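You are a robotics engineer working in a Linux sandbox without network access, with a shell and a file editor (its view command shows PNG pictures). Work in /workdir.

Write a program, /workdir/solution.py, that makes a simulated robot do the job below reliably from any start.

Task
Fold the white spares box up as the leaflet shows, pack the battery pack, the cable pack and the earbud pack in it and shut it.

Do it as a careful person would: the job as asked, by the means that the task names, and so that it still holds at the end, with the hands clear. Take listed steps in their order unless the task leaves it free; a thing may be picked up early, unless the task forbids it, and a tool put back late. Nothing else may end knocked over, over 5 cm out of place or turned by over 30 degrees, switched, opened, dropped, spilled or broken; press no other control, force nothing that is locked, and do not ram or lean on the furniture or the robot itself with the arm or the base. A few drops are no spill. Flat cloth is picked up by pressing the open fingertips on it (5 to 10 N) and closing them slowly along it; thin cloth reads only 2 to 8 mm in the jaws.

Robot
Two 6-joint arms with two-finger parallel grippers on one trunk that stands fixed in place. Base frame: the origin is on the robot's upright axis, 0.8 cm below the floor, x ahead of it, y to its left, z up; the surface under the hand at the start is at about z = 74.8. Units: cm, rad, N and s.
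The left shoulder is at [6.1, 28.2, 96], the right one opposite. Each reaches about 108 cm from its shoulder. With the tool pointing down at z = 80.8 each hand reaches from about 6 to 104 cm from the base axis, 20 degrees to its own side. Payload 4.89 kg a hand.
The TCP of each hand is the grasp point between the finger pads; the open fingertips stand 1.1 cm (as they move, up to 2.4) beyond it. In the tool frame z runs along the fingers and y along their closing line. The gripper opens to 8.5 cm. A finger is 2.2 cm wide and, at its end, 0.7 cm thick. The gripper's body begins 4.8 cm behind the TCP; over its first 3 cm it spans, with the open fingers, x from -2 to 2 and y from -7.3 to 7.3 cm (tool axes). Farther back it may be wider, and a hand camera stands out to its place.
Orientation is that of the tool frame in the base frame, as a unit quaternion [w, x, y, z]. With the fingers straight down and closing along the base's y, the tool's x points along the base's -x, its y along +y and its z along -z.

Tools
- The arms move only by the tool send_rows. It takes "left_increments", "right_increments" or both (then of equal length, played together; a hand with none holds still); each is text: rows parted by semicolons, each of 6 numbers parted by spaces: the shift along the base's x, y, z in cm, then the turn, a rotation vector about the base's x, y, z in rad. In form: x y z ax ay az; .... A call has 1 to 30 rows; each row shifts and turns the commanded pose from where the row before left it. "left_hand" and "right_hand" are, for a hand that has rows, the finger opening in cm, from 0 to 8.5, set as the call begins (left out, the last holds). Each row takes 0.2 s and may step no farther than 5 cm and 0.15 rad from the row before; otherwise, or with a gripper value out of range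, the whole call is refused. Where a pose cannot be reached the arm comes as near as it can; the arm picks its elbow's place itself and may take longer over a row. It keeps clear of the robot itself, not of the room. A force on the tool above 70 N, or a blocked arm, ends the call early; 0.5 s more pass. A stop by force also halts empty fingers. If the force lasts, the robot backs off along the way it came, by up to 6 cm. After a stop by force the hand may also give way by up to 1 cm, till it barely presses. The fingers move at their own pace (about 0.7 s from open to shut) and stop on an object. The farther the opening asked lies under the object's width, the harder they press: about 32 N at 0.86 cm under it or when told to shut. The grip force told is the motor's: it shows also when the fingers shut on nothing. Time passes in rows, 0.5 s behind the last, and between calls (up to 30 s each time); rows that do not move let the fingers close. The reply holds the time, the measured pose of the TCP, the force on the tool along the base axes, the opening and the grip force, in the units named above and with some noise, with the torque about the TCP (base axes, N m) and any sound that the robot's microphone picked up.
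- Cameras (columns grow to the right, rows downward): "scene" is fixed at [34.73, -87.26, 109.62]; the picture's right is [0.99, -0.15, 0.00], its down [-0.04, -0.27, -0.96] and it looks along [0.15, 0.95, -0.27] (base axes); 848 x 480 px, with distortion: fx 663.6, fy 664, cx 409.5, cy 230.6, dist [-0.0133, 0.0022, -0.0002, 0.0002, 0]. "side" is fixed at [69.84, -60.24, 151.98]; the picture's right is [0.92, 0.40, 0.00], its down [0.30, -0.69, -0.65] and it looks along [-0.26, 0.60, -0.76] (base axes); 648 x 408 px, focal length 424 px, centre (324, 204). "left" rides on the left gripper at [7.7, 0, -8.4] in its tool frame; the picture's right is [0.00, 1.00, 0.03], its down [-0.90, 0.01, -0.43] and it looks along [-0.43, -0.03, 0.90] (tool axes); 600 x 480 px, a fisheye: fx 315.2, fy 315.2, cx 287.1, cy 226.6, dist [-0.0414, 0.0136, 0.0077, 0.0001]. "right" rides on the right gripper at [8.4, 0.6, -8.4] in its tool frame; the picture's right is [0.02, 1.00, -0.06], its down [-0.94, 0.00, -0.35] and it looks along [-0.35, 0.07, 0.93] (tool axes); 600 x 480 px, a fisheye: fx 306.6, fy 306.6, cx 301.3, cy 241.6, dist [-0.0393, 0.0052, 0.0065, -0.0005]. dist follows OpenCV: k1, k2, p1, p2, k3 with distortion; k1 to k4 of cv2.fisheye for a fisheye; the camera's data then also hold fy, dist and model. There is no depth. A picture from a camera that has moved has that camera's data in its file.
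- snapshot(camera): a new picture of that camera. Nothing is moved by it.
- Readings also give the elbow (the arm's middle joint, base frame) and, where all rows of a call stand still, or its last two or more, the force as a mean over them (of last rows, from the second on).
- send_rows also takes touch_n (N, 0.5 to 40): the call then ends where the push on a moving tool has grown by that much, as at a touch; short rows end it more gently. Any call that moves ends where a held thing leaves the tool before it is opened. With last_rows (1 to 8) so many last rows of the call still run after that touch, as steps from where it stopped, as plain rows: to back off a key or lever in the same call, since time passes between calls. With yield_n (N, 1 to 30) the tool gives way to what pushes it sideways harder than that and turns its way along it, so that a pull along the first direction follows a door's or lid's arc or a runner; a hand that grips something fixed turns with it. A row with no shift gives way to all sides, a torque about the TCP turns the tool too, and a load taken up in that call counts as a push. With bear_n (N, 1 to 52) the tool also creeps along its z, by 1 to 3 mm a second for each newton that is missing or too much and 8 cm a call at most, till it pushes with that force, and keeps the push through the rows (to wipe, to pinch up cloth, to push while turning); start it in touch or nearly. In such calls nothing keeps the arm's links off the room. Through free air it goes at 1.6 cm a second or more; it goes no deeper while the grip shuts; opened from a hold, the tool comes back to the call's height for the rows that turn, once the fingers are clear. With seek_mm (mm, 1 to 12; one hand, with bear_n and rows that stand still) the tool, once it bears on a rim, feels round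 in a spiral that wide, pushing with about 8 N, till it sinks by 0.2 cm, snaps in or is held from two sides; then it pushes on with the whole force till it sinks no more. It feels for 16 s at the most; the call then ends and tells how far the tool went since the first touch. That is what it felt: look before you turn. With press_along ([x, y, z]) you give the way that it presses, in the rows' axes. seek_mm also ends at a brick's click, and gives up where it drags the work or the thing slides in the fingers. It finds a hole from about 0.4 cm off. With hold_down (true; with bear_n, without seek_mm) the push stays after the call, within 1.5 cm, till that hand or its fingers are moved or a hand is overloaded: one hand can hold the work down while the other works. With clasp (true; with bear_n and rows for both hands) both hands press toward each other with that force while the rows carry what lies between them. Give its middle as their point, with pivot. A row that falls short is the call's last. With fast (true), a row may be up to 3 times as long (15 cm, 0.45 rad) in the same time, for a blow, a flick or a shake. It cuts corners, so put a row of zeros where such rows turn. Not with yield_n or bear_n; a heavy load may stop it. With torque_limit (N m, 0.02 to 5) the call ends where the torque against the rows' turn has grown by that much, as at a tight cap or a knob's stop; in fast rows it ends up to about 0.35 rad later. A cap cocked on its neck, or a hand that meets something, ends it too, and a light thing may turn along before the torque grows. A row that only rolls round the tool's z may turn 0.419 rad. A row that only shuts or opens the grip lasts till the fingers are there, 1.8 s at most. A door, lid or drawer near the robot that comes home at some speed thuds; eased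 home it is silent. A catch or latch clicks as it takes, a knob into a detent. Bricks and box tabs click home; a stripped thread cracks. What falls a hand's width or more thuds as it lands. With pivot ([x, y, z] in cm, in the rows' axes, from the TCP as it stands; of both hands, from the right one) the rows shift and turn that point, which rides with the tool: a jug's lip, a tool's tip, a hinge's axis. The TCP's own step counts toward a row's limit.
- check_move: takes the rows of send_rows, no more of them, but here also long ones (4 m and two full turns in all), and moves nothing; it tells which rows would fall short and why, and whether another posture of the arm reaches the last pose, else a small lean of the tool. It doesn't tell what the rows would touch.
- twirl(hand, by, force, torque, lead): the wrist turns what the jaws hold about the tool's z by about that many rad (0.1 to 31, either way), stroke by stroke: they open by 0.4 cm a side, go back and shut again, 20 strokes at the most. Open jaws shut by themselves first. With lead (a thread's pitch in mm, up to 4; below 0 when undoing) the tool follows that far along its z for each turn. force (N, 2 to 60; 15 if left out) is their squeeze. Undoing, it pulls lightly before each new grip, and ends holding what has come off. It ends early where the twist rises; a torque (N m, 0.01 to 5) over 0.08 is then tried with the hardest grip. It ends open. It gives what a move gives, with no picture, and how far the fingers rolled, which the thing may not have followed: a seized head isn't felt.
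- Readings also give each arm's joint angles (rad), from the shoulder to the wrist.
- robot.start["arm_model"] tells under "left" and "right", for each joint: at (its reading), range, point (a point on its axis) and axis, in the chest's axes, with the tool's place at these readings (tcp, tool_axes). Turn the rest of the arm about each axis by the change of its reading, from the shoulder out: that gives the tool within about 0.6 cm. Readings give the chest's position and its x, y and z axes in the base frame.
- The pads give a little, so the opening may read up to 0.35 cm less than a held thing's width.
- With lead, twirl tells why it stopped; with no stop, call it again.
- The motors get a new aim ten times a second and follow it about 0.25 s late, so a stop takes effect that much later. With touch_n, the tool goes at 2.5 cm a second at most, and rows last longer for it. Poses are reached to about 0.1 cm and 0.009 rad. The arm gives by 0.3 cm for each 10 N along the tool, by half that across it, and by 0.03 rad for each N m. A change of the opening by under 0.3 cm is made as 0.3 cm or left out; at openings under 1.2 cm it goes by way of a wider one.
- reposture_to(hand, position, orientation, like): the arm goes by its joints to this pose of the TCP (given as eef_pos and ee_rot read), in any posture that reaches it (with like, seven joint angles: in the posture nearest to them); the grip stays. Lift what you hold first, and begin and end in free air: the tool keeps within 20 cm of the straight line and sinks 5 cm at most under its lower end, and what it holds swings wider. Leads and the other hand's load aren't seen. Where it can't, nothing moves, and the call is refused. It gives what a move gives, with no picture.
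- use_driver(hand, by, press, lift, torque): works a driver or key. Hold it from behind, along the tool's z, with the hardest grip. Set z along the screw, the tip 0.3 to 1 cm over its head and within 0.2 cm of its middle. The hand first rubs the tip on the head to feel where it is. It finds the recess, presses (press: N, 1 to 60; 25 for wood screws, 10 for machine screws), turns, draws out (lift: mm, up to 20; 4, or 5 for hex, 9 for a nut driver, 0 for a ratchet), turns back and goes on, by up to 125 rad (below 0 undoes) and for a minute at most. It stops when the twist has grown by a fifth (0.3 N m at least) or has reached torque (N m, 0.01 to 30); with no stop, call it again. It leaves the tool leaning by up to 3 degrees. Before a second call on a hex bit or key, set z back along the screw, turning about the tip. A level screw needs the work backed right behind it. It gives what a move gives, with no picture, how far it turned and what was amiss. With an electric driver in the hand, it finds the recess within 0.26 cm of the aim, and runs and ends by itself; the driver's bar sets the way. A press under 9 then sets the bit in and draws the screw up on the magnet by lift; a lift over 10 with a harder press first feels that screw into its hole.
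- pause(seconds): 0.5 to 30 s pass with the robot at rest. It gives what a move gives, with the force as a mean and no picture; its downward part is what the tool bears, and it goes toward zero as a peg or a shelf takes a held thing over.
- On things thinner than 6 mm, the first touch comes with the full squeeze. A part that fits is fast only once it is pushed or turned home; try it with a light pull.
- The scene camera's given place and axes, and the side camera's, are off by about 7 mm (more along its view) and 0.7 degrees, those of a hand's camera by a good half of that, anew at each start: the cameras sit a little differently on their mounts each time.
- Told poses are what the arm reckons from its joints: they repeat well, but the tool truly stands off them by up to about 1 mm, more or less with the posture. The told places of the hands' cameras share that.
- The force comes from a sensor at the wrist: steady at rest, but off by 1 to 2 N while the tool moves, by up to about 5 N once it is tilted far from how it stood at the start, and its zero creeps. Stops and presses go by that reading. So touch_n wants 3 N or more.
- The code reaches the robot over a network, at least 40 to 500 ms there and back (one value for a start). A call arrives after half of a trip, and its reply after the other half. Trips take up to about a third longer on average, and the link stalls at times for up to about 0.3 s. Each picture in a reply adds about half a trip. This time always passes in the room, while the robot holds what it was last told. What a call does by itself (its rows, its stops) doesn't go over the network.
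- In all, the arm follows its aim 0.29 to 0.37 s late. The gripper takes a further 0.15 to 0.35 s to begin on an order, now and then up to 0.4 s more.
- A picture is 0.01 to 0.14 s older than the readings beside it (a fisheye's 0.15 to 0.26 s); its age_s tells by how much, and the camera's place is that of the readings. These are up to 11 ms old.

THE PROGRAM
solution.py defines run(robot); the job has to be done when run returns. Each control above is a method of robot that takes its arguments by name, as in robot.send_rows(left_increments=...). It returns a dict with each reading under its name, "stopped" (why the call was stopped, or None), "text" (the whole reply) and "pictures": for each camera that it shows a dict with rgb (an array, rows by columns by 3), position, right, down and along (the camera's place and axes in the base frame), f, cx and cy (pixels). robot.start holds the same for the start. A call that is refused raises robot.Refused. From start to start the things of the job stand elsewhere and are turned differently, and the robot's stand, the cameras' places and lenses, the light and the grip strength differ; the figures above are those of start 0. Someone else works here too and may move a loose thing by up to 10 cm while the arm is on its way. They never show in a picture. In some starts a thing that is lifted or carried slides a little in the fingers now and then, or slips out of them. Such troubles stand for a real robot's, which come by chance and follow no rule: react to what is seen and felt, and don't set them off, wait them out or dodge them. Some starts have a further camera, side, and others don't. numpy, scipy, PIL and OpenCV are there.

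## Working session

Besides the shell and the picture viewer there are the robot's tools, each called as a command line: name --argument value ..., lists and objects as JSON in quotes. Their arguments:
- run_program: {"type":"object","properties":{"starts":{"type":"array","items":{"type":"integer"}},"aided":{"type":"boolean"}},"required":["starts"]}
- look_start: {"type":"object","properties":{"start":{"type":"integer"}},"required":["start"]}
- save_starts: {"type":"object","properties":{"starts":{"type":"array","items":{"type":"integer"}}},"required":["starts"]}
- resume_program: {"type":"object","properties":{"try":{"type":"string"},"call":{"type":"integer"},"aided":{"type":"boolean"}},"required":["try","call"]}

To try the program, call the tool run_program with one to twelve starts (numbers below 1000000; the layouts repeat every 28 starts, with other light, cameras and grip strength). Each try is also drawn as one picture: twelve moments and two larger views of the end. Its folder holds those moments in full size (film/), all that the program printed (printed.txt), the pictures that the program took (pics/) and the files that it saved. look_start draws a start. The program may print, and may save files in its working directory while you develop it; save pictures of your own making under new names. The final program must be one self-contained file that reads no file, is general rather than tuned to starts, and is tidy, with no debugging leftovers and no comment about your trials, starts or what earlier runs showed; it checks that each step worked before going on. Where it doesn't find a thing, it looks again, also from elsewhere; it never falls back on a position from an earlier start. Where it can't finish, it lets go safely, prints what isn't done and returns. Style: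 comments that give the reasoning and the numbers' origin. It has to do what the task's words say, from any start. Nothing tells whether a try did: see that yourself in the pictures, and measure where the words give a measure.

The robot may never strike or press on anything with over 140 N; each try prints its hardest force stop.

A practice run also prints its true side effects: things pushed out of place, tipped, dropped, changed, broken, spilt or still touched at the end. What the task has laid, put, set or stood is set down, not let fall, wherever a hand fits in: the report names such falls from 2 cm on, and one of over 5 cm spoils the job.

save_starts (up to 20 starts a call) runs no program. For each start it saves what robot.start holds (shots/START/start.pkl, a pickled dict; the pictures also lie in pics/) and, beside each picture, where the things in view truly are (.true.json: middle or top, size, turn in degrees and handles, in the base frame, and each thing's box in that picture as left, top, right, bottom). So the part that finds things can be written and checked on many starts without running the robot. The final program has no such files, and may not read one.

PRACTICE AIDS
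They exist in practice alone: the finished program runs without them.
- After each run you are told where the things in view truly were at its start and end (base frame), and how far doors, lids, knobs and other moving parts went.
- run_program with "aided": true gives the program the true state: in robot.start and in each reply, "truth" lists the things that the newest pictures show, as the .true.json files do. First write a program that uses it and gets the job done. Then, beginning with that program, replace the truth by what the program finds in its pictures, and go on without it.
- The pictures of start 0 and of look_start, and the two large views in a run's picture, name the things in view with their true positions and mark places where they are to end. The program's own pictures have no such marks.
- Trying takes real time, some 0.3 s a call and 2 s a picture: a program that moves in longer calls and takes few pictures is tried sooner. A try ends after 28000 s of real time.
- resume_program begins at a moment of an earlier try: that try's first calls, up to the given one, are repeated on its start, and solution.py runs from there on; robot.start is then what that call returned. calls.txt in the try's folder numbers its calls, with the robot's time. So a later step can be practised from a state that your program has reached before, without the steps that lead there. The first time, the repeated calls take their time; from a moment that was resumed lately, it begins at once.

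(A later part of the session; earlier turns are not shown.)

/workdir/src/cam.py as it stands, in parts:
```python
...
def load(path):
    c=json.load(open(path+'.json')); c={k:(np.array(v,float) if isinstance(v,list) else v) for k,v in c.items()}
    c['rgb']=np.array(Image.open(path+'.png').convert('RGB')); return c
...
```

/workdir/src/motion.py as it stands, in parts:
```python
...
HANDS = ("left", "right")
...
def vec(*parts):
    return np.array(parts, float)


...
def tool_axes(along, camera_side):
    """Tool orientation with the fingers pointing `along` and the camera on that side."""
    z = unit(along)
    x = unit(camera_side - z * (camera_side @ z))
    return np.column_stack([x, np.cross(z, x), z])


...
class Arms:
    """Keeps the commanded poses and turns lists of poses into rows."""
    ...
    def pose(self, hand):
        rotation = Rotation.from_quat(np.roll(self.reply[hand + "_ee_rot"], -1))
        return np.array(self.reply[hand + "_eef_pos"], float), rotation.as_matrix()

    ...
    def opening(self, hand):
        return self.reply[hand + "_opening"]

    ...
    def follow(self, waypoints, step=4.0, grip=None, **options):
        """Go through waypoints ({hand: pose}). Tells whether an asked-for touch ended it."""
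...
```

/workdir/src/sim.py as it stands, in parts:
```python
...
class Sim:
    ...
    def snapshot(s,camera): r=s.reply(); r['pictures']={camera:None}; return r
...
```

```bash
cd /workdir && for n in 020 021 022 023 024 025; do echo "== $n"; ./lg $n 'xxxx' | cut -c1-150; done
```

```text
== 020
5 hold l(-1.1,0.0,0.6) F(-1.1,-11.6,39.4) box=0.0,0.0,0.0/-107/0 
10 edge r(15.2,0.2,-0.1) F(1.5,-1.1,0.4) box=0.1,0.0,0.0/-107/0 
12 peeled r(14.4,0.1,1.9) F(12.8,0.8,3.1) rs=36 box=0.0,0.1,0.0/-107/0 
13 over r(8.4,0.1,1.5) F(15.7,-4.3,19.2) rs=152 rbe=-46 rfe=-46 box=-0.1,0.2,0.0/-107/0 
14 side r(13.2,0.1,2.4) F(-0.4,-0.2,-0.5) rs=80 rbe=-34 rfe=-34 
19 hold r(1.0,0.1,0.6) F(4.6,-9.2,38.2) box=0.0,0.1,0.0/-107/0 
24 edge l(-15.3,0.2,-0.1) F(-1.1,-0.6,0.8) box=-0.1,0.2,0.0/-107/0 
26 peeled l(-14.5,0.0,1.9) F(-11.0,-1.3,3.2) ls=36 
27 over l(-8.6,0.1,1.6) F(-13.0,-6.3,20.5) lfe=-39 ls=150 lbe=-39 
28 side l(-13.4,0.0,2.4) F(0.8,0.0,1.1) lfe=-32 ls=80 lbe=-32 
30 ear l(-8.0,-3.0,2.1) F(1.0,-0.8,0.7) lfe=152 ls=79 
31 rest l(-7.9,-7.2,6.2) F(-0.5,-0.8,0.7) lfe=78 
33 ear l(-7.9,3.0,2.2) F(0.5,0.8,0.5) ls=74 lbe=153 box=-0.1,0.3,0.0/-107/0 
34 rest l(-7.9,7.2,6.2) F(0.6,-0.1,0.4) ls=73 lbe=79 
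39 hold l(-1.0,-0.0,0.6) F(0.6,-10.8,38.9)  
41 ear r(7.9,-3.0,2.2) F(-0.8,-1.3,0.0) rs=79 rfe=152 
42 rest r(7.8,-7.2,6.3) F(-0.3,-0.2,-0.7) rfe=79 
44 ear r(7.8,3.0,2.3) F(-0.7,0.5,0.2) rs=74 rbe=153 
45 rest r(7.8,7.3,6.3) F(-0.5,-0.3,-0.6) rs=73 rbe=79 
47 133.7 s send_rows
== 021
4 nudge r(11.3,0.0,3.0) F(8.1,-0.6,1.3) ls=92 rbe=79 lfe=78 rs=92 lbe=79 rfe=79 box=0.0,0.0,0.0/-107/0 
5 rest ls=80 rs=81 
9 hold l(-4.9,1.0,0.4) F(-0.4,-10.8,37.3)  
14 edge r(2.4,-14.9,-0.1) F(-0.6,-2.6,-0.7) box=0.0,0.2,0.0/-107/0 
16 peeled r(2.7,-12.7,3.6) F(4.3,-9.2,3.7) fw=4 wt=39 iw=14 box=0.0,0.5,0.0/-106/0 
17 curl r(2.6,-9.6,3.6) F(0.2,-5.2,1.0) fw=8 wt=86 iw=10 
19 raise r(2.6,-10.0,3.2) F(2.4,-5.2,-1.9) fw=34 wt=60 iw=3 box=0.0,0.0,0.0/-106/0 
20 raise r(2.6,-5.8,4.4) F(1.9,-3.9,3.4) ls=77 lfe=96 rs=78 rfe=95 fw=85 wt=61 
21 rest r(2.6,-12.6,4.0) F(1.2,-0.6,-0.4) lfe=78 rfe=79 fw=41 wt=43 iw=2 
23 up r(2.6,-9.2,5.9) F(-0.3,-2.5,0.0) w4.45 ls=76 lfe=82 rs=77 rfe=82 fw=66 wt=52 
24 up r(2.6,-7.0,5.3) F(1.5,-2.5,1.8) w4.51 ls=75 lfe=89 rs=76 rfe=88 fw=80 wt=60 iw=3 
25 up r(2.5,-6.1,4.8) F(2.0,-1.2,4.4) w4.64 ls=77 lfe=93 rs=78 rfe=92 fw=79 wt=68 iw=6 box=0.0,0.1,0.0/-106/0 
26 roll r(2.5,-5.1,3.7) F(1.1,-1.2,4.5) w4.83 ls=79 lfe=92 rs=80 rfe=91 fw=76 wt=75 iw=8 box=0.0,0.0,0.0/-106/0 
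27 roll r(2.5,-5.3,3.0) F(1.1,0.3,5.4) w4.96 ls=81 lfe=85 rs=81 rfe=85 fw=69 wt=81 iw=9 
28 pinch r(2.4,-4.8,2.1) F(0.4,-9.6,8.9) w3.17 ls=83 lfe=105 rs=83 rfe=105 fw=92 wt=67 iw=4 box=0.0,0.1,0.0/-106/0 
29 pinch r(2.4,-4.8,2.0) F(1.2,-3.1,16.1) w3.20 lfe=103 rfe=102 fw=91 wt=69 
30 pinch r(2.4,-5.0,1.8) F(0.9,-0.2,16.4) w3.23 ls=86 lfe=96 rs=86 rfe=96 fw=87 wt=81 
31 pinch r(2.4,-5.4,1.8) F(3.5,-0.9,15.0) w3.26 lfe=89 rfe=89 fw=82 wt=86 
32 open r(2.4,-5.3,2.6) F(-0.3,-2.3,2.5) w6.37 ls=84 lfe=102 rs=84 rfe=102 fw=91 wt=68 
34 end ls=80 lfe=79 rs=81 rfe=80 fw=52 wt=46 iw=1 box=0.2,0.3,0.0/-105/0 
81 226.5 s send_rows
== 022
0 start lbe=79 ls=77 iw=2 wt=43 lfe=78 fw=41 rfe=79 rbe=79 box=0.0,0.0,0.0/-106/0 
2 up r(2.5,-5.5,4.0) F(3.1,-3.7,2.0) w4.48 ls=76 iw=4 wt=61 lfe=97 fw=84 rfe=96 rs=77 
3 up r(2.4,-4.4,3.0) F(3.7,-5.1,10.5) w4.61 ls=81 iw=11 wt=66 lfe=113 fw=93 rfe=112 rs=82 box=0.0,0.1,0.0/-106/0 
4 pinch r(2.4,-4.2,3.2) F(5.7,-7.8,17.4) w3.97 ls=83 iw=17 wt=68 lfe=114 rs=83 
5 pinch r(2.4,-4.2,3.2) F(6.5,-7.5,23.6) w3.52 ls=85 iw=22 wt=69 fw=92 rs=85 
6 pinch r(2.4,-4.2,3.2) F(7.4,-4.1,30.1) w3.20 ls=87 iw=28 wt=68 rs=86 
76 211.8 s send_rows
== 023
0 start lbe=79 ls=77 iw=2 wt=43 lfe=78 fw=41 rfe=79 rbe=79 box=0.0,0.0,0.0/-106/0 
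2 up r(2.5,-6.4,3.9) F(2.2,-3.1,1.9) w4.48 ls=76 iw=4 wt=67 lfe=85 fw=74 rfe=84 rs=76 
3 up r(2.5,-4.9,3.1) F(2.4,-2.0,6.0) w4.54 ls=80 iw=7 wt=72 lfe=110 fw=88 rfe=109 rs=81 
4 pinch r(2.4,-4.2,2.9) F(4.5,-5.7,13.8) w4.03 ls=87 iw=10 wt=80 lfe=117 fw=92 rfe=115 rs=87 box=0.0,0.1,0.0/-106/0 
5 pinch r(2.4,-4.3,3.0) F(5.1,-5.8,19.6) w3.58 ls=89 iw=11 wt=81 lfe=118 rfe=116 rs=88 
6 pinch r(2.4,-4.3,3.1) F(6.6,-4.5,28.2) w3.07 ls=90 iw=13 wt=82 lfe=119 rs=90 
8 pinch r(2.4,-4.3,3.1) F(6.1,1.9,32.2) w2.91 ls=92 iw=19 lfe=118 rs=92 
9 pinch r(2.4,-4.3,3.2) F(7.4,4.1,35.3) w2.85 iw=23 wt=80 lfe=116 rfe=115 
10 pinch r(2.4,-4.3,3.2) F(6.0,10.2,36.7) w2.75 iw=34 wt=74 lfe=114 rfe=113 
11 pinch r(2.4,-5.2,1.9) F(1.6,-0.7,11.3) w1.34 ls=88 iw=93 wt=76 lfe=89 fw=89 rfe=90 rs=88 
12 hard r(2.4,-5.2,1.9) F(1.5,-1.2,12.2) w1.25 iw=100 wt=72 rfe=89 
14 open r(2.5,-5.3,2.4) F(-0.2,-0.3,-0.6) w6.02 ls=80 iw=58 wt=46 lfe=80 fw=53 rfe=80 rs=81 
16 end box=-0.1,0.0,0.0/-106/0 
85 228.1 s snapshot
== 024
1 latch r(2.6,-5.0,0.1) F(-0.3,-2.3,4.5) w2.11 wt=77 iw=86 fw=88 lbe=79 ls=88 rfe=90 lfe=90 rs=88 rbe=79 box=0.0,0.0,0.0/-106/0 
2 latch r(2.6,-5.2,0.1) F(0.4,-0.2,3.6) w1.57 wt=72 iw=99 fw=90 
3 latch r(2.6,-5.4,0.2) F(2.4,-2.1,5.4) w0.93 wt=70 iw=110 
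4 open r(2.6,-5.4,0.8) F(-0.4,-0.2,-0.6) w6.02 wt=46 iw=60 fw=53 ls=80 rfe=80 lfe=80 rs=81 
7 front  
86 231.8 s snapshot
== 025
0 start r(2.5,-5.5,0.2) F(2.4,-2.1,5.4) w0.93 iw=110 fw=90 wt=70 lbe=79 ls=88 rs=88 rbe=79 box=0.0,0.0,0.0/-106/0 
1 loose r(2.6,-5.4,0.2) F(-0.6,1.9,0.0) w1.34 iw=106 fw=89 wt=69 
2 lift r(2.6,-5.4,0.8) F(-1.1,3.4,-2.4) w1.34  
3 shut r(2.6,-5.4,0.8) F(2.7,-1.3,-0.8) w0.93 iw=110 fw=90 wt=70 
4 down r(2.6,-5.4,0.8) F(5.1,-2.6,2.6) w0.93 iw=111 
5 down r(2.5,-5.4,0.8) F(5.8,-1.3,9.8) w0.93 iw=110 
6 down r(2.5,-5.4,0.8) F(4.3,-2.9,15.8) w0.93  
11 hold l(-4.5,-5.1,4.5) F(2.6,-1.4,9.7) iw=109 wt=72 box=-0.1,0.0,0.0/-106/0 
12 press l(-4.5,-5.0,4.5) F(1.7,-5.7,24.5) iw=108 
13 open r(2.5,-5.4,1.3) F(-0.1,-0.8,-0.6) w5.95 iw=98 fw=91 wt=81 heard: click, click
16 free fw=89 
19 hold r(1.0,15.4,0.6) F(5.0,-11.6,37.3) box=0.0,0.0,0.0/-106/0 
24 edge l(-13.9,15.7,-0.1) F(-1.3,-0.6,1.6)  
26 peeled l(-13.4,15.6,1.5) F(-10.2,-0.2,3.1) llw=34 
27 over l(-8.9,15.6,1.5) F(-2.8,-1.7,2.6) llw=144 
28 over l(-8.4,15.6,0.4) F(-2.9,-2.3,10.9) llw=172 
29 rest l(-12.8,15.5,1.4) F(1.3,0.2,0.9) llw=92 
34 hold l(-1.0,15.5,0.6) F(0.7,-12.2,38.9)  
39 edge r(13.9,15.8,-0.2) F(1.0,-1.4,-0.1)  
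41 peeled r(13.3,15.7,1.5) F(12.3,-0.4,2.2) rlw=36 box=-0.1,0.1,0.0/-106/0 
42 over r(8.9,15.7,1.4) F(2.8,-1.2,1.3) rlw=145 
43 over r(8.4,15.7,0.4) F(4.9,-2.0,10.6) rlw=172 
44 rest r(12.8,15.7,1.4) F(-0.9,-0.7,-0.5) rlw=92 
128 340.9 s send_rows
```

View /workdir/start0/pics/000_side.png

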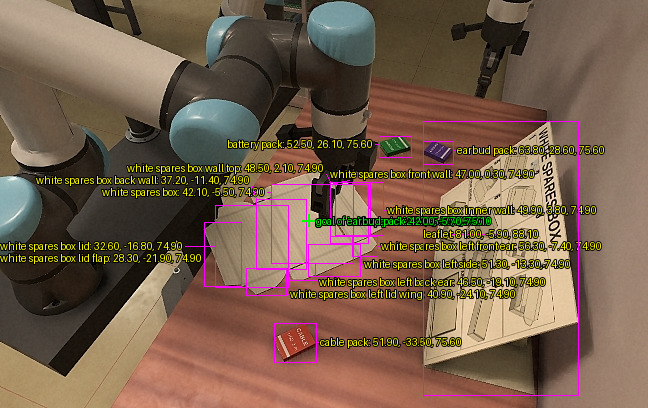

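```bash
cd /workdir
cat > src/s1.py <<'EOF'
import pickle
def run(robot):
    a=Arms(robot); out=[]
    side={'left':Y,'right':-Y}
    def shoot():
        for h in HANDS:
            r=robot.snapshot(camera=h); out.append((h,r['pictures'][h],r.get('truth'),a.pose(h),a.opening(h)))
    a.follow([{h:(a.aim[h][0]+vec(-4,0,8),a.aim[h][1]) for h in HANDS},{h:(vec(42,0,118)+20*side[h],tool_axes(-Z,-X)) for h in HANDS}],grip=8.5); shoot()
    a.follow([{h:(vec(56,0,116)+28*side[h],tool_axes(-Z,side[h])) for h in HANDS}]); shoot()
    a.follow([{h:(vec(52,0,108)+12*side[h],tool_axes(-Z,side[h])) for h in HANDS}],grip=0); shoot()
    pickle.dump(out,open('views.pkl','wb'))
EOF
cat src/motion.py src/s1.py > solution.py; python3 - <<'EOF'
import json,glob,pickle,numpy as np
for s in range(28):
    T={}
    for f in glob.glob(f'/workdir/shots/{s}/pics/*.true.json'):
        for t in json.load(open(f))['things']: T[t['name']]=t
    st=pickle.load(open(f'/workdir/shots/{s}/start.pkl','rb'))
    b=T['white spares box']; l=T.get('leaflet')
    print(s,b['centre'][:2],b['yaw'],'L',l and (l['centre'][:2],l['yaw']),np.round(st['left_eef_pos']),np.round(st['right_eef_pos']))
    if s==0: print(l,b,T['battery pack'])
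EOF
```

```text
0 [42.1, -5.5] 140.0 L ([81.0, -5.9], -81.0) [69. 29. 98.] [ 53. -18. 101.]
{'name': 'leaflet', 'centre': [81.0, -5.9, 88.1], 'size': [42.0, 19.3, 26.5], 'yaw': -81.0, 'tilt': 0, 'foot_top_z': [74.8, 101.3], 'box': [-64, 152, 224, 492]} {'name': 'white spares box', 'centre': [42.1, -5.5, 74.9], 'size': [20.3, 11.3, 0.3], 'yaw': 140.0, 'tilt': 0, 'foot_top_z': [74.8, 75.1], 'box': [-33, -98, 111, 90]} {'name': 'battery pack', 'centre': [52.5, 26.1, 75.6], 'size': [4.9, 7.0, 1.6], 'yaw': 136.0, 'tilt': 0, 'foot_top_z': [74.8, 76.4], 'box': [221, -37, 315, 42]}
1 [51.2, -7.8] -109.0 L None [52. 20. 98.] [ 61. -24. 103.]
2 [47.0, -2.7] -113.0 L ([84.8, -3.8], -94.0) [ 63.  35. 106.] [ 59. -17. 103.]
3 [62.2, -1.9] -107.0 L None [ 67.  37. 102.] [ 57. -28.  98.]
4 [48.2, -12.5] -17.0 L None [ 54.  15. 108.] [ 50. -36. 103.]
5 [38.8, 21.9] -78.0 L ([73.8, -2.5], -100.0) [ 39.  53. 107.] [ 47.   6. 108.]
6 [41.1, 3.6] -106.0 L ([83.7, 1.4], -79.0) [ 58.  38. 101.] [ 60. -21. 107.]
7 [38.3, 4.3] -130.0 L ([76.9, -12.9], -88.0) [ 57.  39. 106.] [ 55. -12. 104.]
8 [48.1, 2.2] -105.0 L None [ 63.  40. 108.] [ 58. -19. 108.]
9 [58.8, -4.1] -79.0 L None [ 61.  31. 105.] [ 63. -22. 100.]
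10 [77.4, -3.5] 87.0 L None [ 71.  27. 101.] [ 68. -30.  99.]
11 [44.5, -2.3] -136.0 L ([78.7, 5.4], -96.0) [59. 26. 99.] [ 62. -19. 108.]
12 [42.8, 12.2] 106.0 L ([77.1, 6.2], -87.0) [ 48.  44. 107.] [62. -7. 98.]
13 [53.4, -9.6] 47.0 L ([81.4, -6.9], -95.0) [ 54.  15. 100.] [ 65. -27. 103.]
14 [38.0, -14.5] -99.0 L ([81.5, -12.0], -95.0) [ 64.   8. 101.] [ 51. -32.  97.]
15 [72.4, 7.2] 141.0 L None [ 71.  35. 102.] [ 60. -25.  97.]
16 [71.1, -1.9] -69.0 L None [ 61.  30. 101.] [ 62. -20. 101.]
17 [62.1, -2.4] -68.0 L None [ 55.  24. 104.] [ 52. -20. 106.]
18 [55.8, -12.4] 0.0 L ([92.7, 7.2], -94.0) [ 64.  21. 106.] [ 58. -32. 106.]
19 [60.4, 5.3] 128.0 L None [ 50.  32. 100.] [ 53. -17. 108.]
20 [46.1, -3.6] 15.0 L ([77.8, 1.3], -92.0) [ 64.  34. 105.] [ 52. -21. 105.]
21 [46.1, -9.6] 44.0 L ([78.6, -5.9], -98.0) [ 53.  17. 106.] [ 60. -25. 108.]
22 [59.7, 1.8] 178.0 L ([89.6, -10.2], -91.0) [56. 25. 98.] [ 66. -28.  98.]
23 [41.3, -8.5] -111.0 L ([81.5, -24.3], -105.0) [53. 19. 99.] [ 58. -36. 101.]
24 [60.1, -9.9] -177.0 L ([86.0, -8.0], -85.0) [ 58.  30. 105.] [ 66. -36. 104.]
25 [50.8, 4.2] -158.0 L ([82.0, 2.9], -92.0) [ 51.  32. 105.] [55. -9. 98.]
26 [43.9, -13.3] 27.0 L ([72.3, -0.5], -88.0) [ 62.  13. 100.] [ 52. -38. 105.]
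27 [48.2, -5.2] 159.0 L ([88.2, -3.0], -96.0) [ 58.  20. 108.] [ 62. -19. 105.]
```

run_program --starts '[28,29,30,31]' --aided true

```text
start 28: the program ran to its end; ended at 9 s after 9 calls; force stops 0; side effects: none; picture: runs/028_start28/film.png
truly, at the start (base frame, cm): white spares box middle [42.1, -5.5, 74.9], turned 140.0 degrees; battery pack middle [52.5, 26.1, 75.6], turned 136.0 degrees; white spares box inside top [42.0, -5.7, 75.1], turned 140.0 degrees; cable pack middle [51.9, -33.5, 75.6], turned -39.0 degrees; earbud pack middle [63.8, 28.6, 75.6], turned 76.0 degrees; white spares box left side middle [51.3, -13.3, 74.9], turned to 0.0 degrees (shut 90.0, open 0.0); white spares box left back ear middle [46.5, -19.1, 74.9], turned to 0.0 degrees (shut 90.0, open 0.0); white spares box left front ear middle [56.3, -7.4, 74.9], turned to -0.0 degrees (shut 90.0, open 0.0); white spares box left lid wing middle [40.9, -24.1, 74.9], turned to 0.0 degrees (shut 90.0, open 0.0); leaflet middle [81.0, -5.9, 88.1], turned -81.0 degrees; white spares box back wall middle [37.2, -11.4, 74.9], turned to -0.0 degrees (shut 90.0, open 0.0); white spares box front wall middle [47.0, 0.3, 74.9], turned to -0.0 degrees (shut 90.0, open 0.0); white spares box lid middle [32.6, -16.8, 74.9], turned to -0.0 degrees (shut 90.0, open 0.0); white spares box wall top middle [48.5, 2.1, 74.9], turned to -0.0 degrees (shut 90.0, open 0.0); white spares box inner wall middle [49.9, 3.8, 74.9], turned to -0.0 degrees (shut 90.0, open 0.0); white spares box lid flap middle [28.3, -21.9, 74.9], turned to 0.0 degrees (shut 90.0, open 0.0)
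truly, at the end (base frame, cm): white spares box middle [42.1, -5.5, 74.9], turned 140.0 degrees; battery pack middle [52.5, 26.1, 75.6], turned 136.0 degrees; white spares box inside top [42.0, -5.7, 75.1], turned 140.0 degrees; cable pack middle [51.9, -33.5, 75.6], turned -39.0 degrees; earbud pack middle [63.8, 28.6, 75.6], turned 76.0 degrees; white spares box left side middle [51.3, -13.3, 74.9], turned to 0.0 degrees (shut 90.0, open 0.0); white spares box left front ear middle [56.3, -7.4, 74.9], turned to -0.0 degrees (shut 90.0, open 0.0); white spares box inner wall middle [49.9, 3.8, 74.9], turned to -0.0 degrees (shut 90.0, open 0.0); white spares box left back ear middle [46.5, -19.1, 74.9], turned to 0.0 degrees (shut 90.0, open 0.0); white spares box wall top middle [48.5, 2.1, 74.9], turned to -0.0 degrees (shut 90.0, open 0.0); white spares box front wall middle [47.0, 0.3, 74.9], turned to -0.0 degrees (shut 90.0, open 0.0); white spares box right front ear middle [37.8, 8.2, 74.9], turned to 0.0 degrees (shut 90.0, open 0.0); white spares box back wall middle [37.2, -11.4, 74.9], turned to -0.0 degrees (shut 90.0, open 0.0); white spares box left lid wing middle [40.9, -24.1, 74.9], turned to 0.0 degrees (shut 90.0, open 0.0); leaflet middle [81.0, -5.9, 88.1], turned -81.0 degrees; white spares box lid middle [32.6, -16.8, 74.9], turned to -0.0 degrees (shut 90.0, open 0.0)
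truly, parts that move: white spares box left side turns from 90 (shut) to 0 (open) degrees: 0 at the start, 0 to 0 on the way, 0 at the end; white spares box left back ear turns from 90 (shut) to 0 (open) degrees: 0 at the start, 0 to 0 on the way, 0 at the end; white spares box left front ear turns from 90 (shut) to 0 (open) degrees: -0 at the start, -0 to -0 on the way, -0 at the end; white spares box left lid wing turns from 90 (shut) to 0 (open) degrees: 0 at the start, 0 to 0 on the way, 0 at the end; white spares box back wall turns from 90 (shut) to 0 (open) degrees: -0 at the start, -0 to -0 on the way, -0 at the end; white spares box front wall turns from 90 (shut) to 0 (open) degrees: -0 at the start, -0 to -0 on the way, -0 at the end; white spares box lid turns from 90 (shut) to 0 (open) degrees: -0 at the start, -0 to -0 on the way, -0 at the end; white spares box wall top turns from 90 (shut) to 0 (open) degrees: -0 at the start, -0 to -0 on the way, -0 at the end

start 29: the program ran to its end; ended at 8 s after 9 calls; force stops 0; side effects: none; picture: runs/028_start29/film.png
truly, at the start (base frame, cm): white spares box middle [51.2, -7.8, 73.4], turned -109.0 degrees; battery pack middle [52.5, 19.5, 74.1], turned 6.0 degrees; white spares box inside top [51.4, -7.9, 73.6], turned -109.0 degrees; cable pack middle [68.6, 30.0, 74.0], turned 137.0 degrees; earbud pack middle [63.6, -33.2, 74.1], turned -179.0 degrees; white spares box right lid wing middle [61.8, -23.1, 73.4], turned to 0.0 degrees (shut 90.0, open 0.0); white spares box right back ear middle [54.5, -21.7, 73.4], turned to 0.0 degrees (shut 90.0, open 0.0); white spares box right side middle [47.3, -19.3, 73.4], turned to 0.0 degrees (shut 90.0, open 0.0);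 white spares box left side middle [55.1, 3.7, 73.4], turned to 0.0 degrees (shut 90.0, open 0.0); white spares box lid middle [65.2, -12.6, 73.4], turned to -0.0 degrees (shut 90.0, open 0.0); white spares box left back ear middle [62.3, 1.2, 73.4], turned to 0.0 degrees (shut 90.0, open 0.0); white spares box back wall middle [58.4, -10.3, 73.4], turned to -0.0 degrees (shut 90.0, open 0.0); white spares box left front ear middle [47.8, 6.1, 73.4], turned to 0.0 degrees (shut 90.0, open 0.0); white spares box lid flap middle [71.5, -14.7, 73.4], turned to 0.0 degrees (shut 90.0, open 0.0); white spares box right front ear middle [40.0, -16.7, 73.4], turned to 0.0 degrees (shut 90.0, open 0.0); white spares box left lid wing middle [69.0, -2.1, 73.4], turned to 0.0 degrees (shut 90.0, open 0.0)
truly, at the end (base frame, cm): white spares box middle [51.2, -7.8, 73.4], turned -109.0 degrees; battery pack middle [52.5, 19.5, 74.1], turned 6.0 degrees; white spares box inside top [51.4, -7.9, 73.6], turned -109.0 degrees; cable pack middle [68.6, 30.0, 74.0], turned 137.0 degrees; earbud pack middle [63.6, -33.2, 74.1], turned -179.0 degrees; white spares box back wall middle [58.4, -10.3, 73.4], turned to -0.0 degrees (shut 90.0, open 0.0); white spares box left front ear middle [47.8, 6.1, 73.4], turned to 0.0 degrees (shut 90.0, open 0.0); white spares box right side middle [47.3, -19.3, 73.4], turned to 0.0 degrees (shut 90.0, open 0.0); white spares box left side middle [55.1, 3.7, 73.4], turned to 0.0 degrees (shut 90.0, open 0.0); white spares box right back ear middle [54.5, -21.7, 73.4], turned to 0.0 degrees (shut 90.0, open 0.0); white spares box front wall middle [44.0, -5.3, 73.4], turned to -0.0 degrees (shut 90.0, open 0.0); white spares box wall top middle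 [41.8, -4.6, 73.4], turned to -0.0 degrees (shut 90.0, open 0.0); white spares box right front ear middle [40.0, -16.7, 73.4], turned to 0.0 degrees (shut 90.0, open 0.0); white spares box lid middle [65.2, -12.6, 73.4], turned to -0.0 degrees (shut 90.0, open 0.0); white spares box inner wall middle [39.7, -3.9, 73.4], turned to -0.0 degrees (shut 90.0, open 0.0); white spares box right lid wing middle [61.8, -23.1, 73.4], turned to 0.0 degrees (shut 90.0, open 0.0)
truly, parts that move: white spares box right lid wing turns from 90 (shut) to 0 (open) degrees: 0 at the start, 0 to 0 on the way, 0 at the end; white spares box right back ear turns from 90 (shut) to 0 (open) degrees: 0 at the start, 0 to 0 on the way, 0 at the end; white spares box right side turns from 90 (shut) to 0 (open) degrees: 0 at the start, 0 to 0 on the way, 0 at the end; white spares box left side turns from 90 (shut) to 0 (open) degrees: 0 at the start, 0 to 0 on the way, 0 at the end; white spares box lid turns from 90 (shut) to 0 (open) degrees: -0 at the start, -0 to -0 on the way, -0 at the end; white spares box left back ear turns from 90 (shut) to 0 (open) degrees: 0 at the start, 0 to 0 on the way, 0 at the end; white spares box back wall turns from 90 (shut) to 0 (open) degrees: -0 at the start, -0 to -0 on the way, -0 at the end; white spares box left front ear turns from 90 (shut) to 0 (open) degrees: 0 at the start, 0 to 0 on the way, 0 at the end

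start 30: the program ran to its end; ended at 10 s after 9 calls; force stops 0; side effects: none; picture: runs/028_start30/film.png
truly, at the start (base frame, cm): white spares box middle [47.0, -2.7, 73.4], turned -113.0 degrees; battery pack middle [39.1, 18.2, 74.1], turned 42.0 degrees; white spares box inside top [47.1, -2.7, 73.6], turned -113.0 degrees; cable pack middle [51.5, 26.4, 74.0], turned -139.0 degrees; earbud pack middle [44.5, -25.8, 74.1], turned -176.0 degrees; white spares box right lid wing middle [56.5, -18.7, 73.4], turned to 0.0 degrees (shut 90.0, open 0.0); white spares box lid flap middle [66.7, -10.9, 73.4], turned to 0.0 degrees (shut 90.0, open 0.0); leaflet middle [84.8, -3.8, 86.5], turned -94.0 degrees; white spares box lid middle [60.6, -8.4, 73.4], turned to -0.0 degrees (shut 90.0, open 0.0); white spares box right back ear middle [49.3, -16.7, 73.4], turned to 0.0 degrees (shut 90.0, open 0.0); white spares box back wall middle [54.0, -5.6, 73.4], turned to -0.0 degrees (shut 90.0, open 0.0); white spares box left lid wing middle [65.1, 1.8, 73.4], turned to 0.0 degrees (shut 90.0, open 0.0); white spares box right side middle [42.3, -13.8, 73.4], turned to 0.0 degrees (shut 90.0, open 0.0); white spares box left side middle [51.7, 8.5, 73.4], turned to 0.0 degrees (shut 90.0, open 0.0); white spares box left back ear middle [58.6, 5.6, 73.4], turned to 0.0 degrees (shut 90.0, open 0.0); white spares box left front ear middle [44.5, 11.5, 73.4], turned to 0.0 degrees (shut 90.0, open 0.0)
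truly, at the end (base frame, cm): white spares box middle [47.0, -2.7, 73.4], turned -113.0 degrees; battery pack middle [39.1, 18.2, 74.1], turned 42.0 degrees; white spares box inside top [47.1, -2.7, 73.6], turned -113.0 degrees; cable pack middle [51.5, 26.4, 74.0], turned -139.0 degrees; earbud pack middle [44.5, -25.8, 74.1], turned -176.0 degrees; white spares box left side middle [51.7, 8.5, 73.4], turned to 0.0 degrees (shut 90.0, open 0.0); white spares box right back ear middle [49.3, -16.7, 73.4], turned to 0.0 degrees (shut 90.0, open 0.0); white spares box back wall middle [54.0, -5.6, 73.4], turned to -0.0 degrees (shut 90.0, open 0.0); white spares box left front ear middle [44.5, 11.5, 73.4], turned to 0.0 degrees (shut 90.0, open 0.0); white spares box right lid wing middle [56.5, -18.7, 73.4], turned to 0.0 degrees (shut 90.0, open 0.0); white spares box lid middle [60.6, -8.4, 73.4], turned to -0.0 degrees (shut 90.0, open 0.0); white spares box left back ear middle [58.6, 5.6, 73.4], turned to 0.0 degrees (shut 90.0, open 0.0); white spares box right side middle [42.3, -13.8, 73.4], turned to 0.0 degrees (shut 90.0, open 0.0); white spares box lid flap middle [66.7, -10.9, 73.4], turned to 0.0 degrees (shut 90.0, open 0.0); white spares box left lid wing middle [65.1, 1.8, 73.4], turned to 0.0 degrees (shut 90.0, open 0.0); white spares box right front ear middle [35.2, -10.8, 73.4], turned to 0.0 degrees (shut 90.0, open 0.0)
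truly, parts that move: white spares box right lid wing turns from 90 (shut) to 0 (open) degrees: 0 at the start, 0 to 0 on the way, 0 at the end; white spares box lid flap turns from 90 (shut) to 0 (open) degrees: 0 at the start, 0 to 0 on the way, 0 at the end; white spares box lid turns from 90 (shut) to 0 (open) degrees: -0 at the start, -0 to -0 on the way, -0 at the end; white spares box right back ear turns from 90 (shut) to 0 (open) degrees: 0 at the start, 0 to 0 on the way, 0 at the end; white spares box back wall turns from 90 (shut) to 0 (open) degrees: -0 at the start, -0 to -0 on the way, -0 at the end; white spares box left lid wing turns from 90 (shut) to 0 (open) degrees: 0 at the start, 0 to 0 on the way, 0 at the end; white spares box right side turns from 90 (shut) to 0 (open) degrees: 0 at the start, 0 to 0 on the way, 0 at the end; white spares box left side turns from 90 (shut) to 0 (open) degrees: 0 at the start, 0 to 0 on the way, 0 at the end

start 31: the program ran to its end; ended at 9 s after 9 calls; force stops 0; side effects: none; picture: runs/028_start31/film.png
truly, at the start (base frame, cm): white spares box middle [62.2, -1.9, 73.5], turned -107.0 degrees; battery pack middle [49.9, 27.8, 74.2], turned 90.0 degrees; white spares box inside top [62.3, -2.0, 73.6], turned -107.0 degrees; cable pack middle [50.0, 17.7, 74.1], turned -162.0 degrees; earbud pack middle [47.3, -26.2, 74.1], turned -39.0 degrees; white spares box right front ear middle [51.2, -11.2, 73.5], turned to 0.0 degrees (shut 90.0, open 0.0); white spares box right side middle [58.6, -13.5, 73.5], turned to 0.0 degrees (shut 90.0, open 0.0); white spares box right back ear middle [65.8, -15.7, 73.5], turned to 0.0 degrees (shut 90.0, open 0.0); white spares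 box left front ear middle [58.4, 11.9, 73.5], turned to 0.0 degrees (shut 90.0, open 0.0); white spares box front wall middle [54.9, 0.3, 73.5], turned to -0.0 degrees (shut 90.0, open 0.0); white spares box wall top middle [52.7, 1.0, 73.5], turned to -0.0 degrees (shut 90.0, open 0.0); white spares box inner wall middle [50.6, 1.7, 73.5], turned to 0.0 degrees (shut 90.0, open 0.0); white spares box right lid wing middle [73.2, -17.0, 73.5], turned to 0.0 degrees (shut 90.0, open 0.0); white spares box left side middle [65.8, 9.6, 73.5], turned to 0.0 degrees (shut 90.0, open 0.0); white spares box back wall middle [69.5, -4.2, 73.5], turned to -0.0 degrees (shut 90.0, open 0.0); white spares box lid middle [76.2, -6.3, 73.5], turned to -0.0 degrees (shut 90.0, open 0.0)
truly, at the end (base frame, cm): white spares box middle [62.2, -1.9, 73.5], turned -107.0 degrees; battery pack middle [49.9, 27.8, 74.2], turned 90.0 degrees; white spares box inside top [62.3, -2.0, 73.6], turned -107.0 degrees; cable pack middle [50.0, 17.7, 74.1], turned -162.0 degrees; earbud pack middle [47.3, -26.2, 74.1], turned -39.0 degrees; white spares box right front ear middle [51.2, -11.2, 73.5], turned to 0.0 degrees (shut 90.0, open 0.0); white spares box left front ear middle [58.4, 11.9, 73.5], turned to 0.0 degrees (shut 90.0, open 0.0); white spares box right side middle [58.6, -13.5, 73.5], turned to 0.0 degrees (shut 90.0, open 0.0); white spares box inner wall middle [50.6, 1.7, 73.5], turned to 0.0 degrees (shut 90.0, open 0.0); white spares box wall top middle [52.7, 1.0, 73.5], turned to -0.0 degrees (shut 90.0, open 0.0); white spares box front wall middle [54.9, 0.3, 73.5], turned to -0.0 degrees (shut 90.0, open 0.0); white spares box left side middle [65.8, 9.6, 73.5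], turned to 0.0 degrees (shut 90.0, open 0.0); white spares box right back ear middle [65.8, -15.7, 73.5], turned to 0.0 degrees (shut 90.0, open 0.0); white spares box back wall middle [69.5, -4.2, 73.5], turned to -0.0 degrees (shut 90.0, open 0.0); white spares box left back ear middle [73.0, 7.4, 73.5], turned to 0.0 degrees (shut 90.0, open 0.0); white spares box right lid wing middle [73.2, -17.0, 73.5], turned to 0.0 degrees (shut 90.0, open 0.0)
truly, parts that move: white spares box right front ear turns from 90 (shut) to 0 (open) degrees: 0 at the start, 0 to 0 on the way, 0 at the end; white spares box right side turns from 90 (shut) to 0 (open) degrees: 0 at the start, 0 to 0 on the way, 0 at the end; white spares box right back ear turns from 90 (shut) to 0 (open) degrees: 0 at the start, 0 to 0 on the way, 0 at the end; white spares box left front ear turns from 90 (shut) to 0 (open) degrees: 0 at the start, 0 to 0 on the way, 0 at the end; white spares box front wall turns from 90 (shut) to 0 (open) degrees: -0 at the start, -0 to -0 on the way, -0 at the end; white spares box wall top turns from 90 (shut) to 0 (open) degrees: -0 at the start, -0 to -0 on the way, -0 at the end; white spares box inner wall turns from 90 (shut) to 0 (open) degrees: 0 at the start, 0 to 0 on the way, 0 at the end; white spares box right lid wing turns from 90 (shut) to 0 (open) degrees: 0 at the start, 0 to 0 on the way, 0 at the end
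```

```bash
cd /workdir && ls runs/028_start28/ runs/028_start28/pics && ./crop 0 0 600 480 0.8 3 $(ls runs/028_start29/pics/*.png | grep -v 000_)
```

```text
runs/028_start28/:
calls.txt
film
film.png
pics
printed.txt
solution.py
views.pkl

runs/028_start28/pics:
000_left.json
000_left.png
000_right.json
000_right.png
000_scene.json
000_scene.png
000_side.json
000_side.png
002_left.json
002_left.png
003_right.json
003_right.png
006_left.json
006_left.png
007_right.json
007_right.png
009_left.json
009_left.png
010_right.json
010_right.png
```

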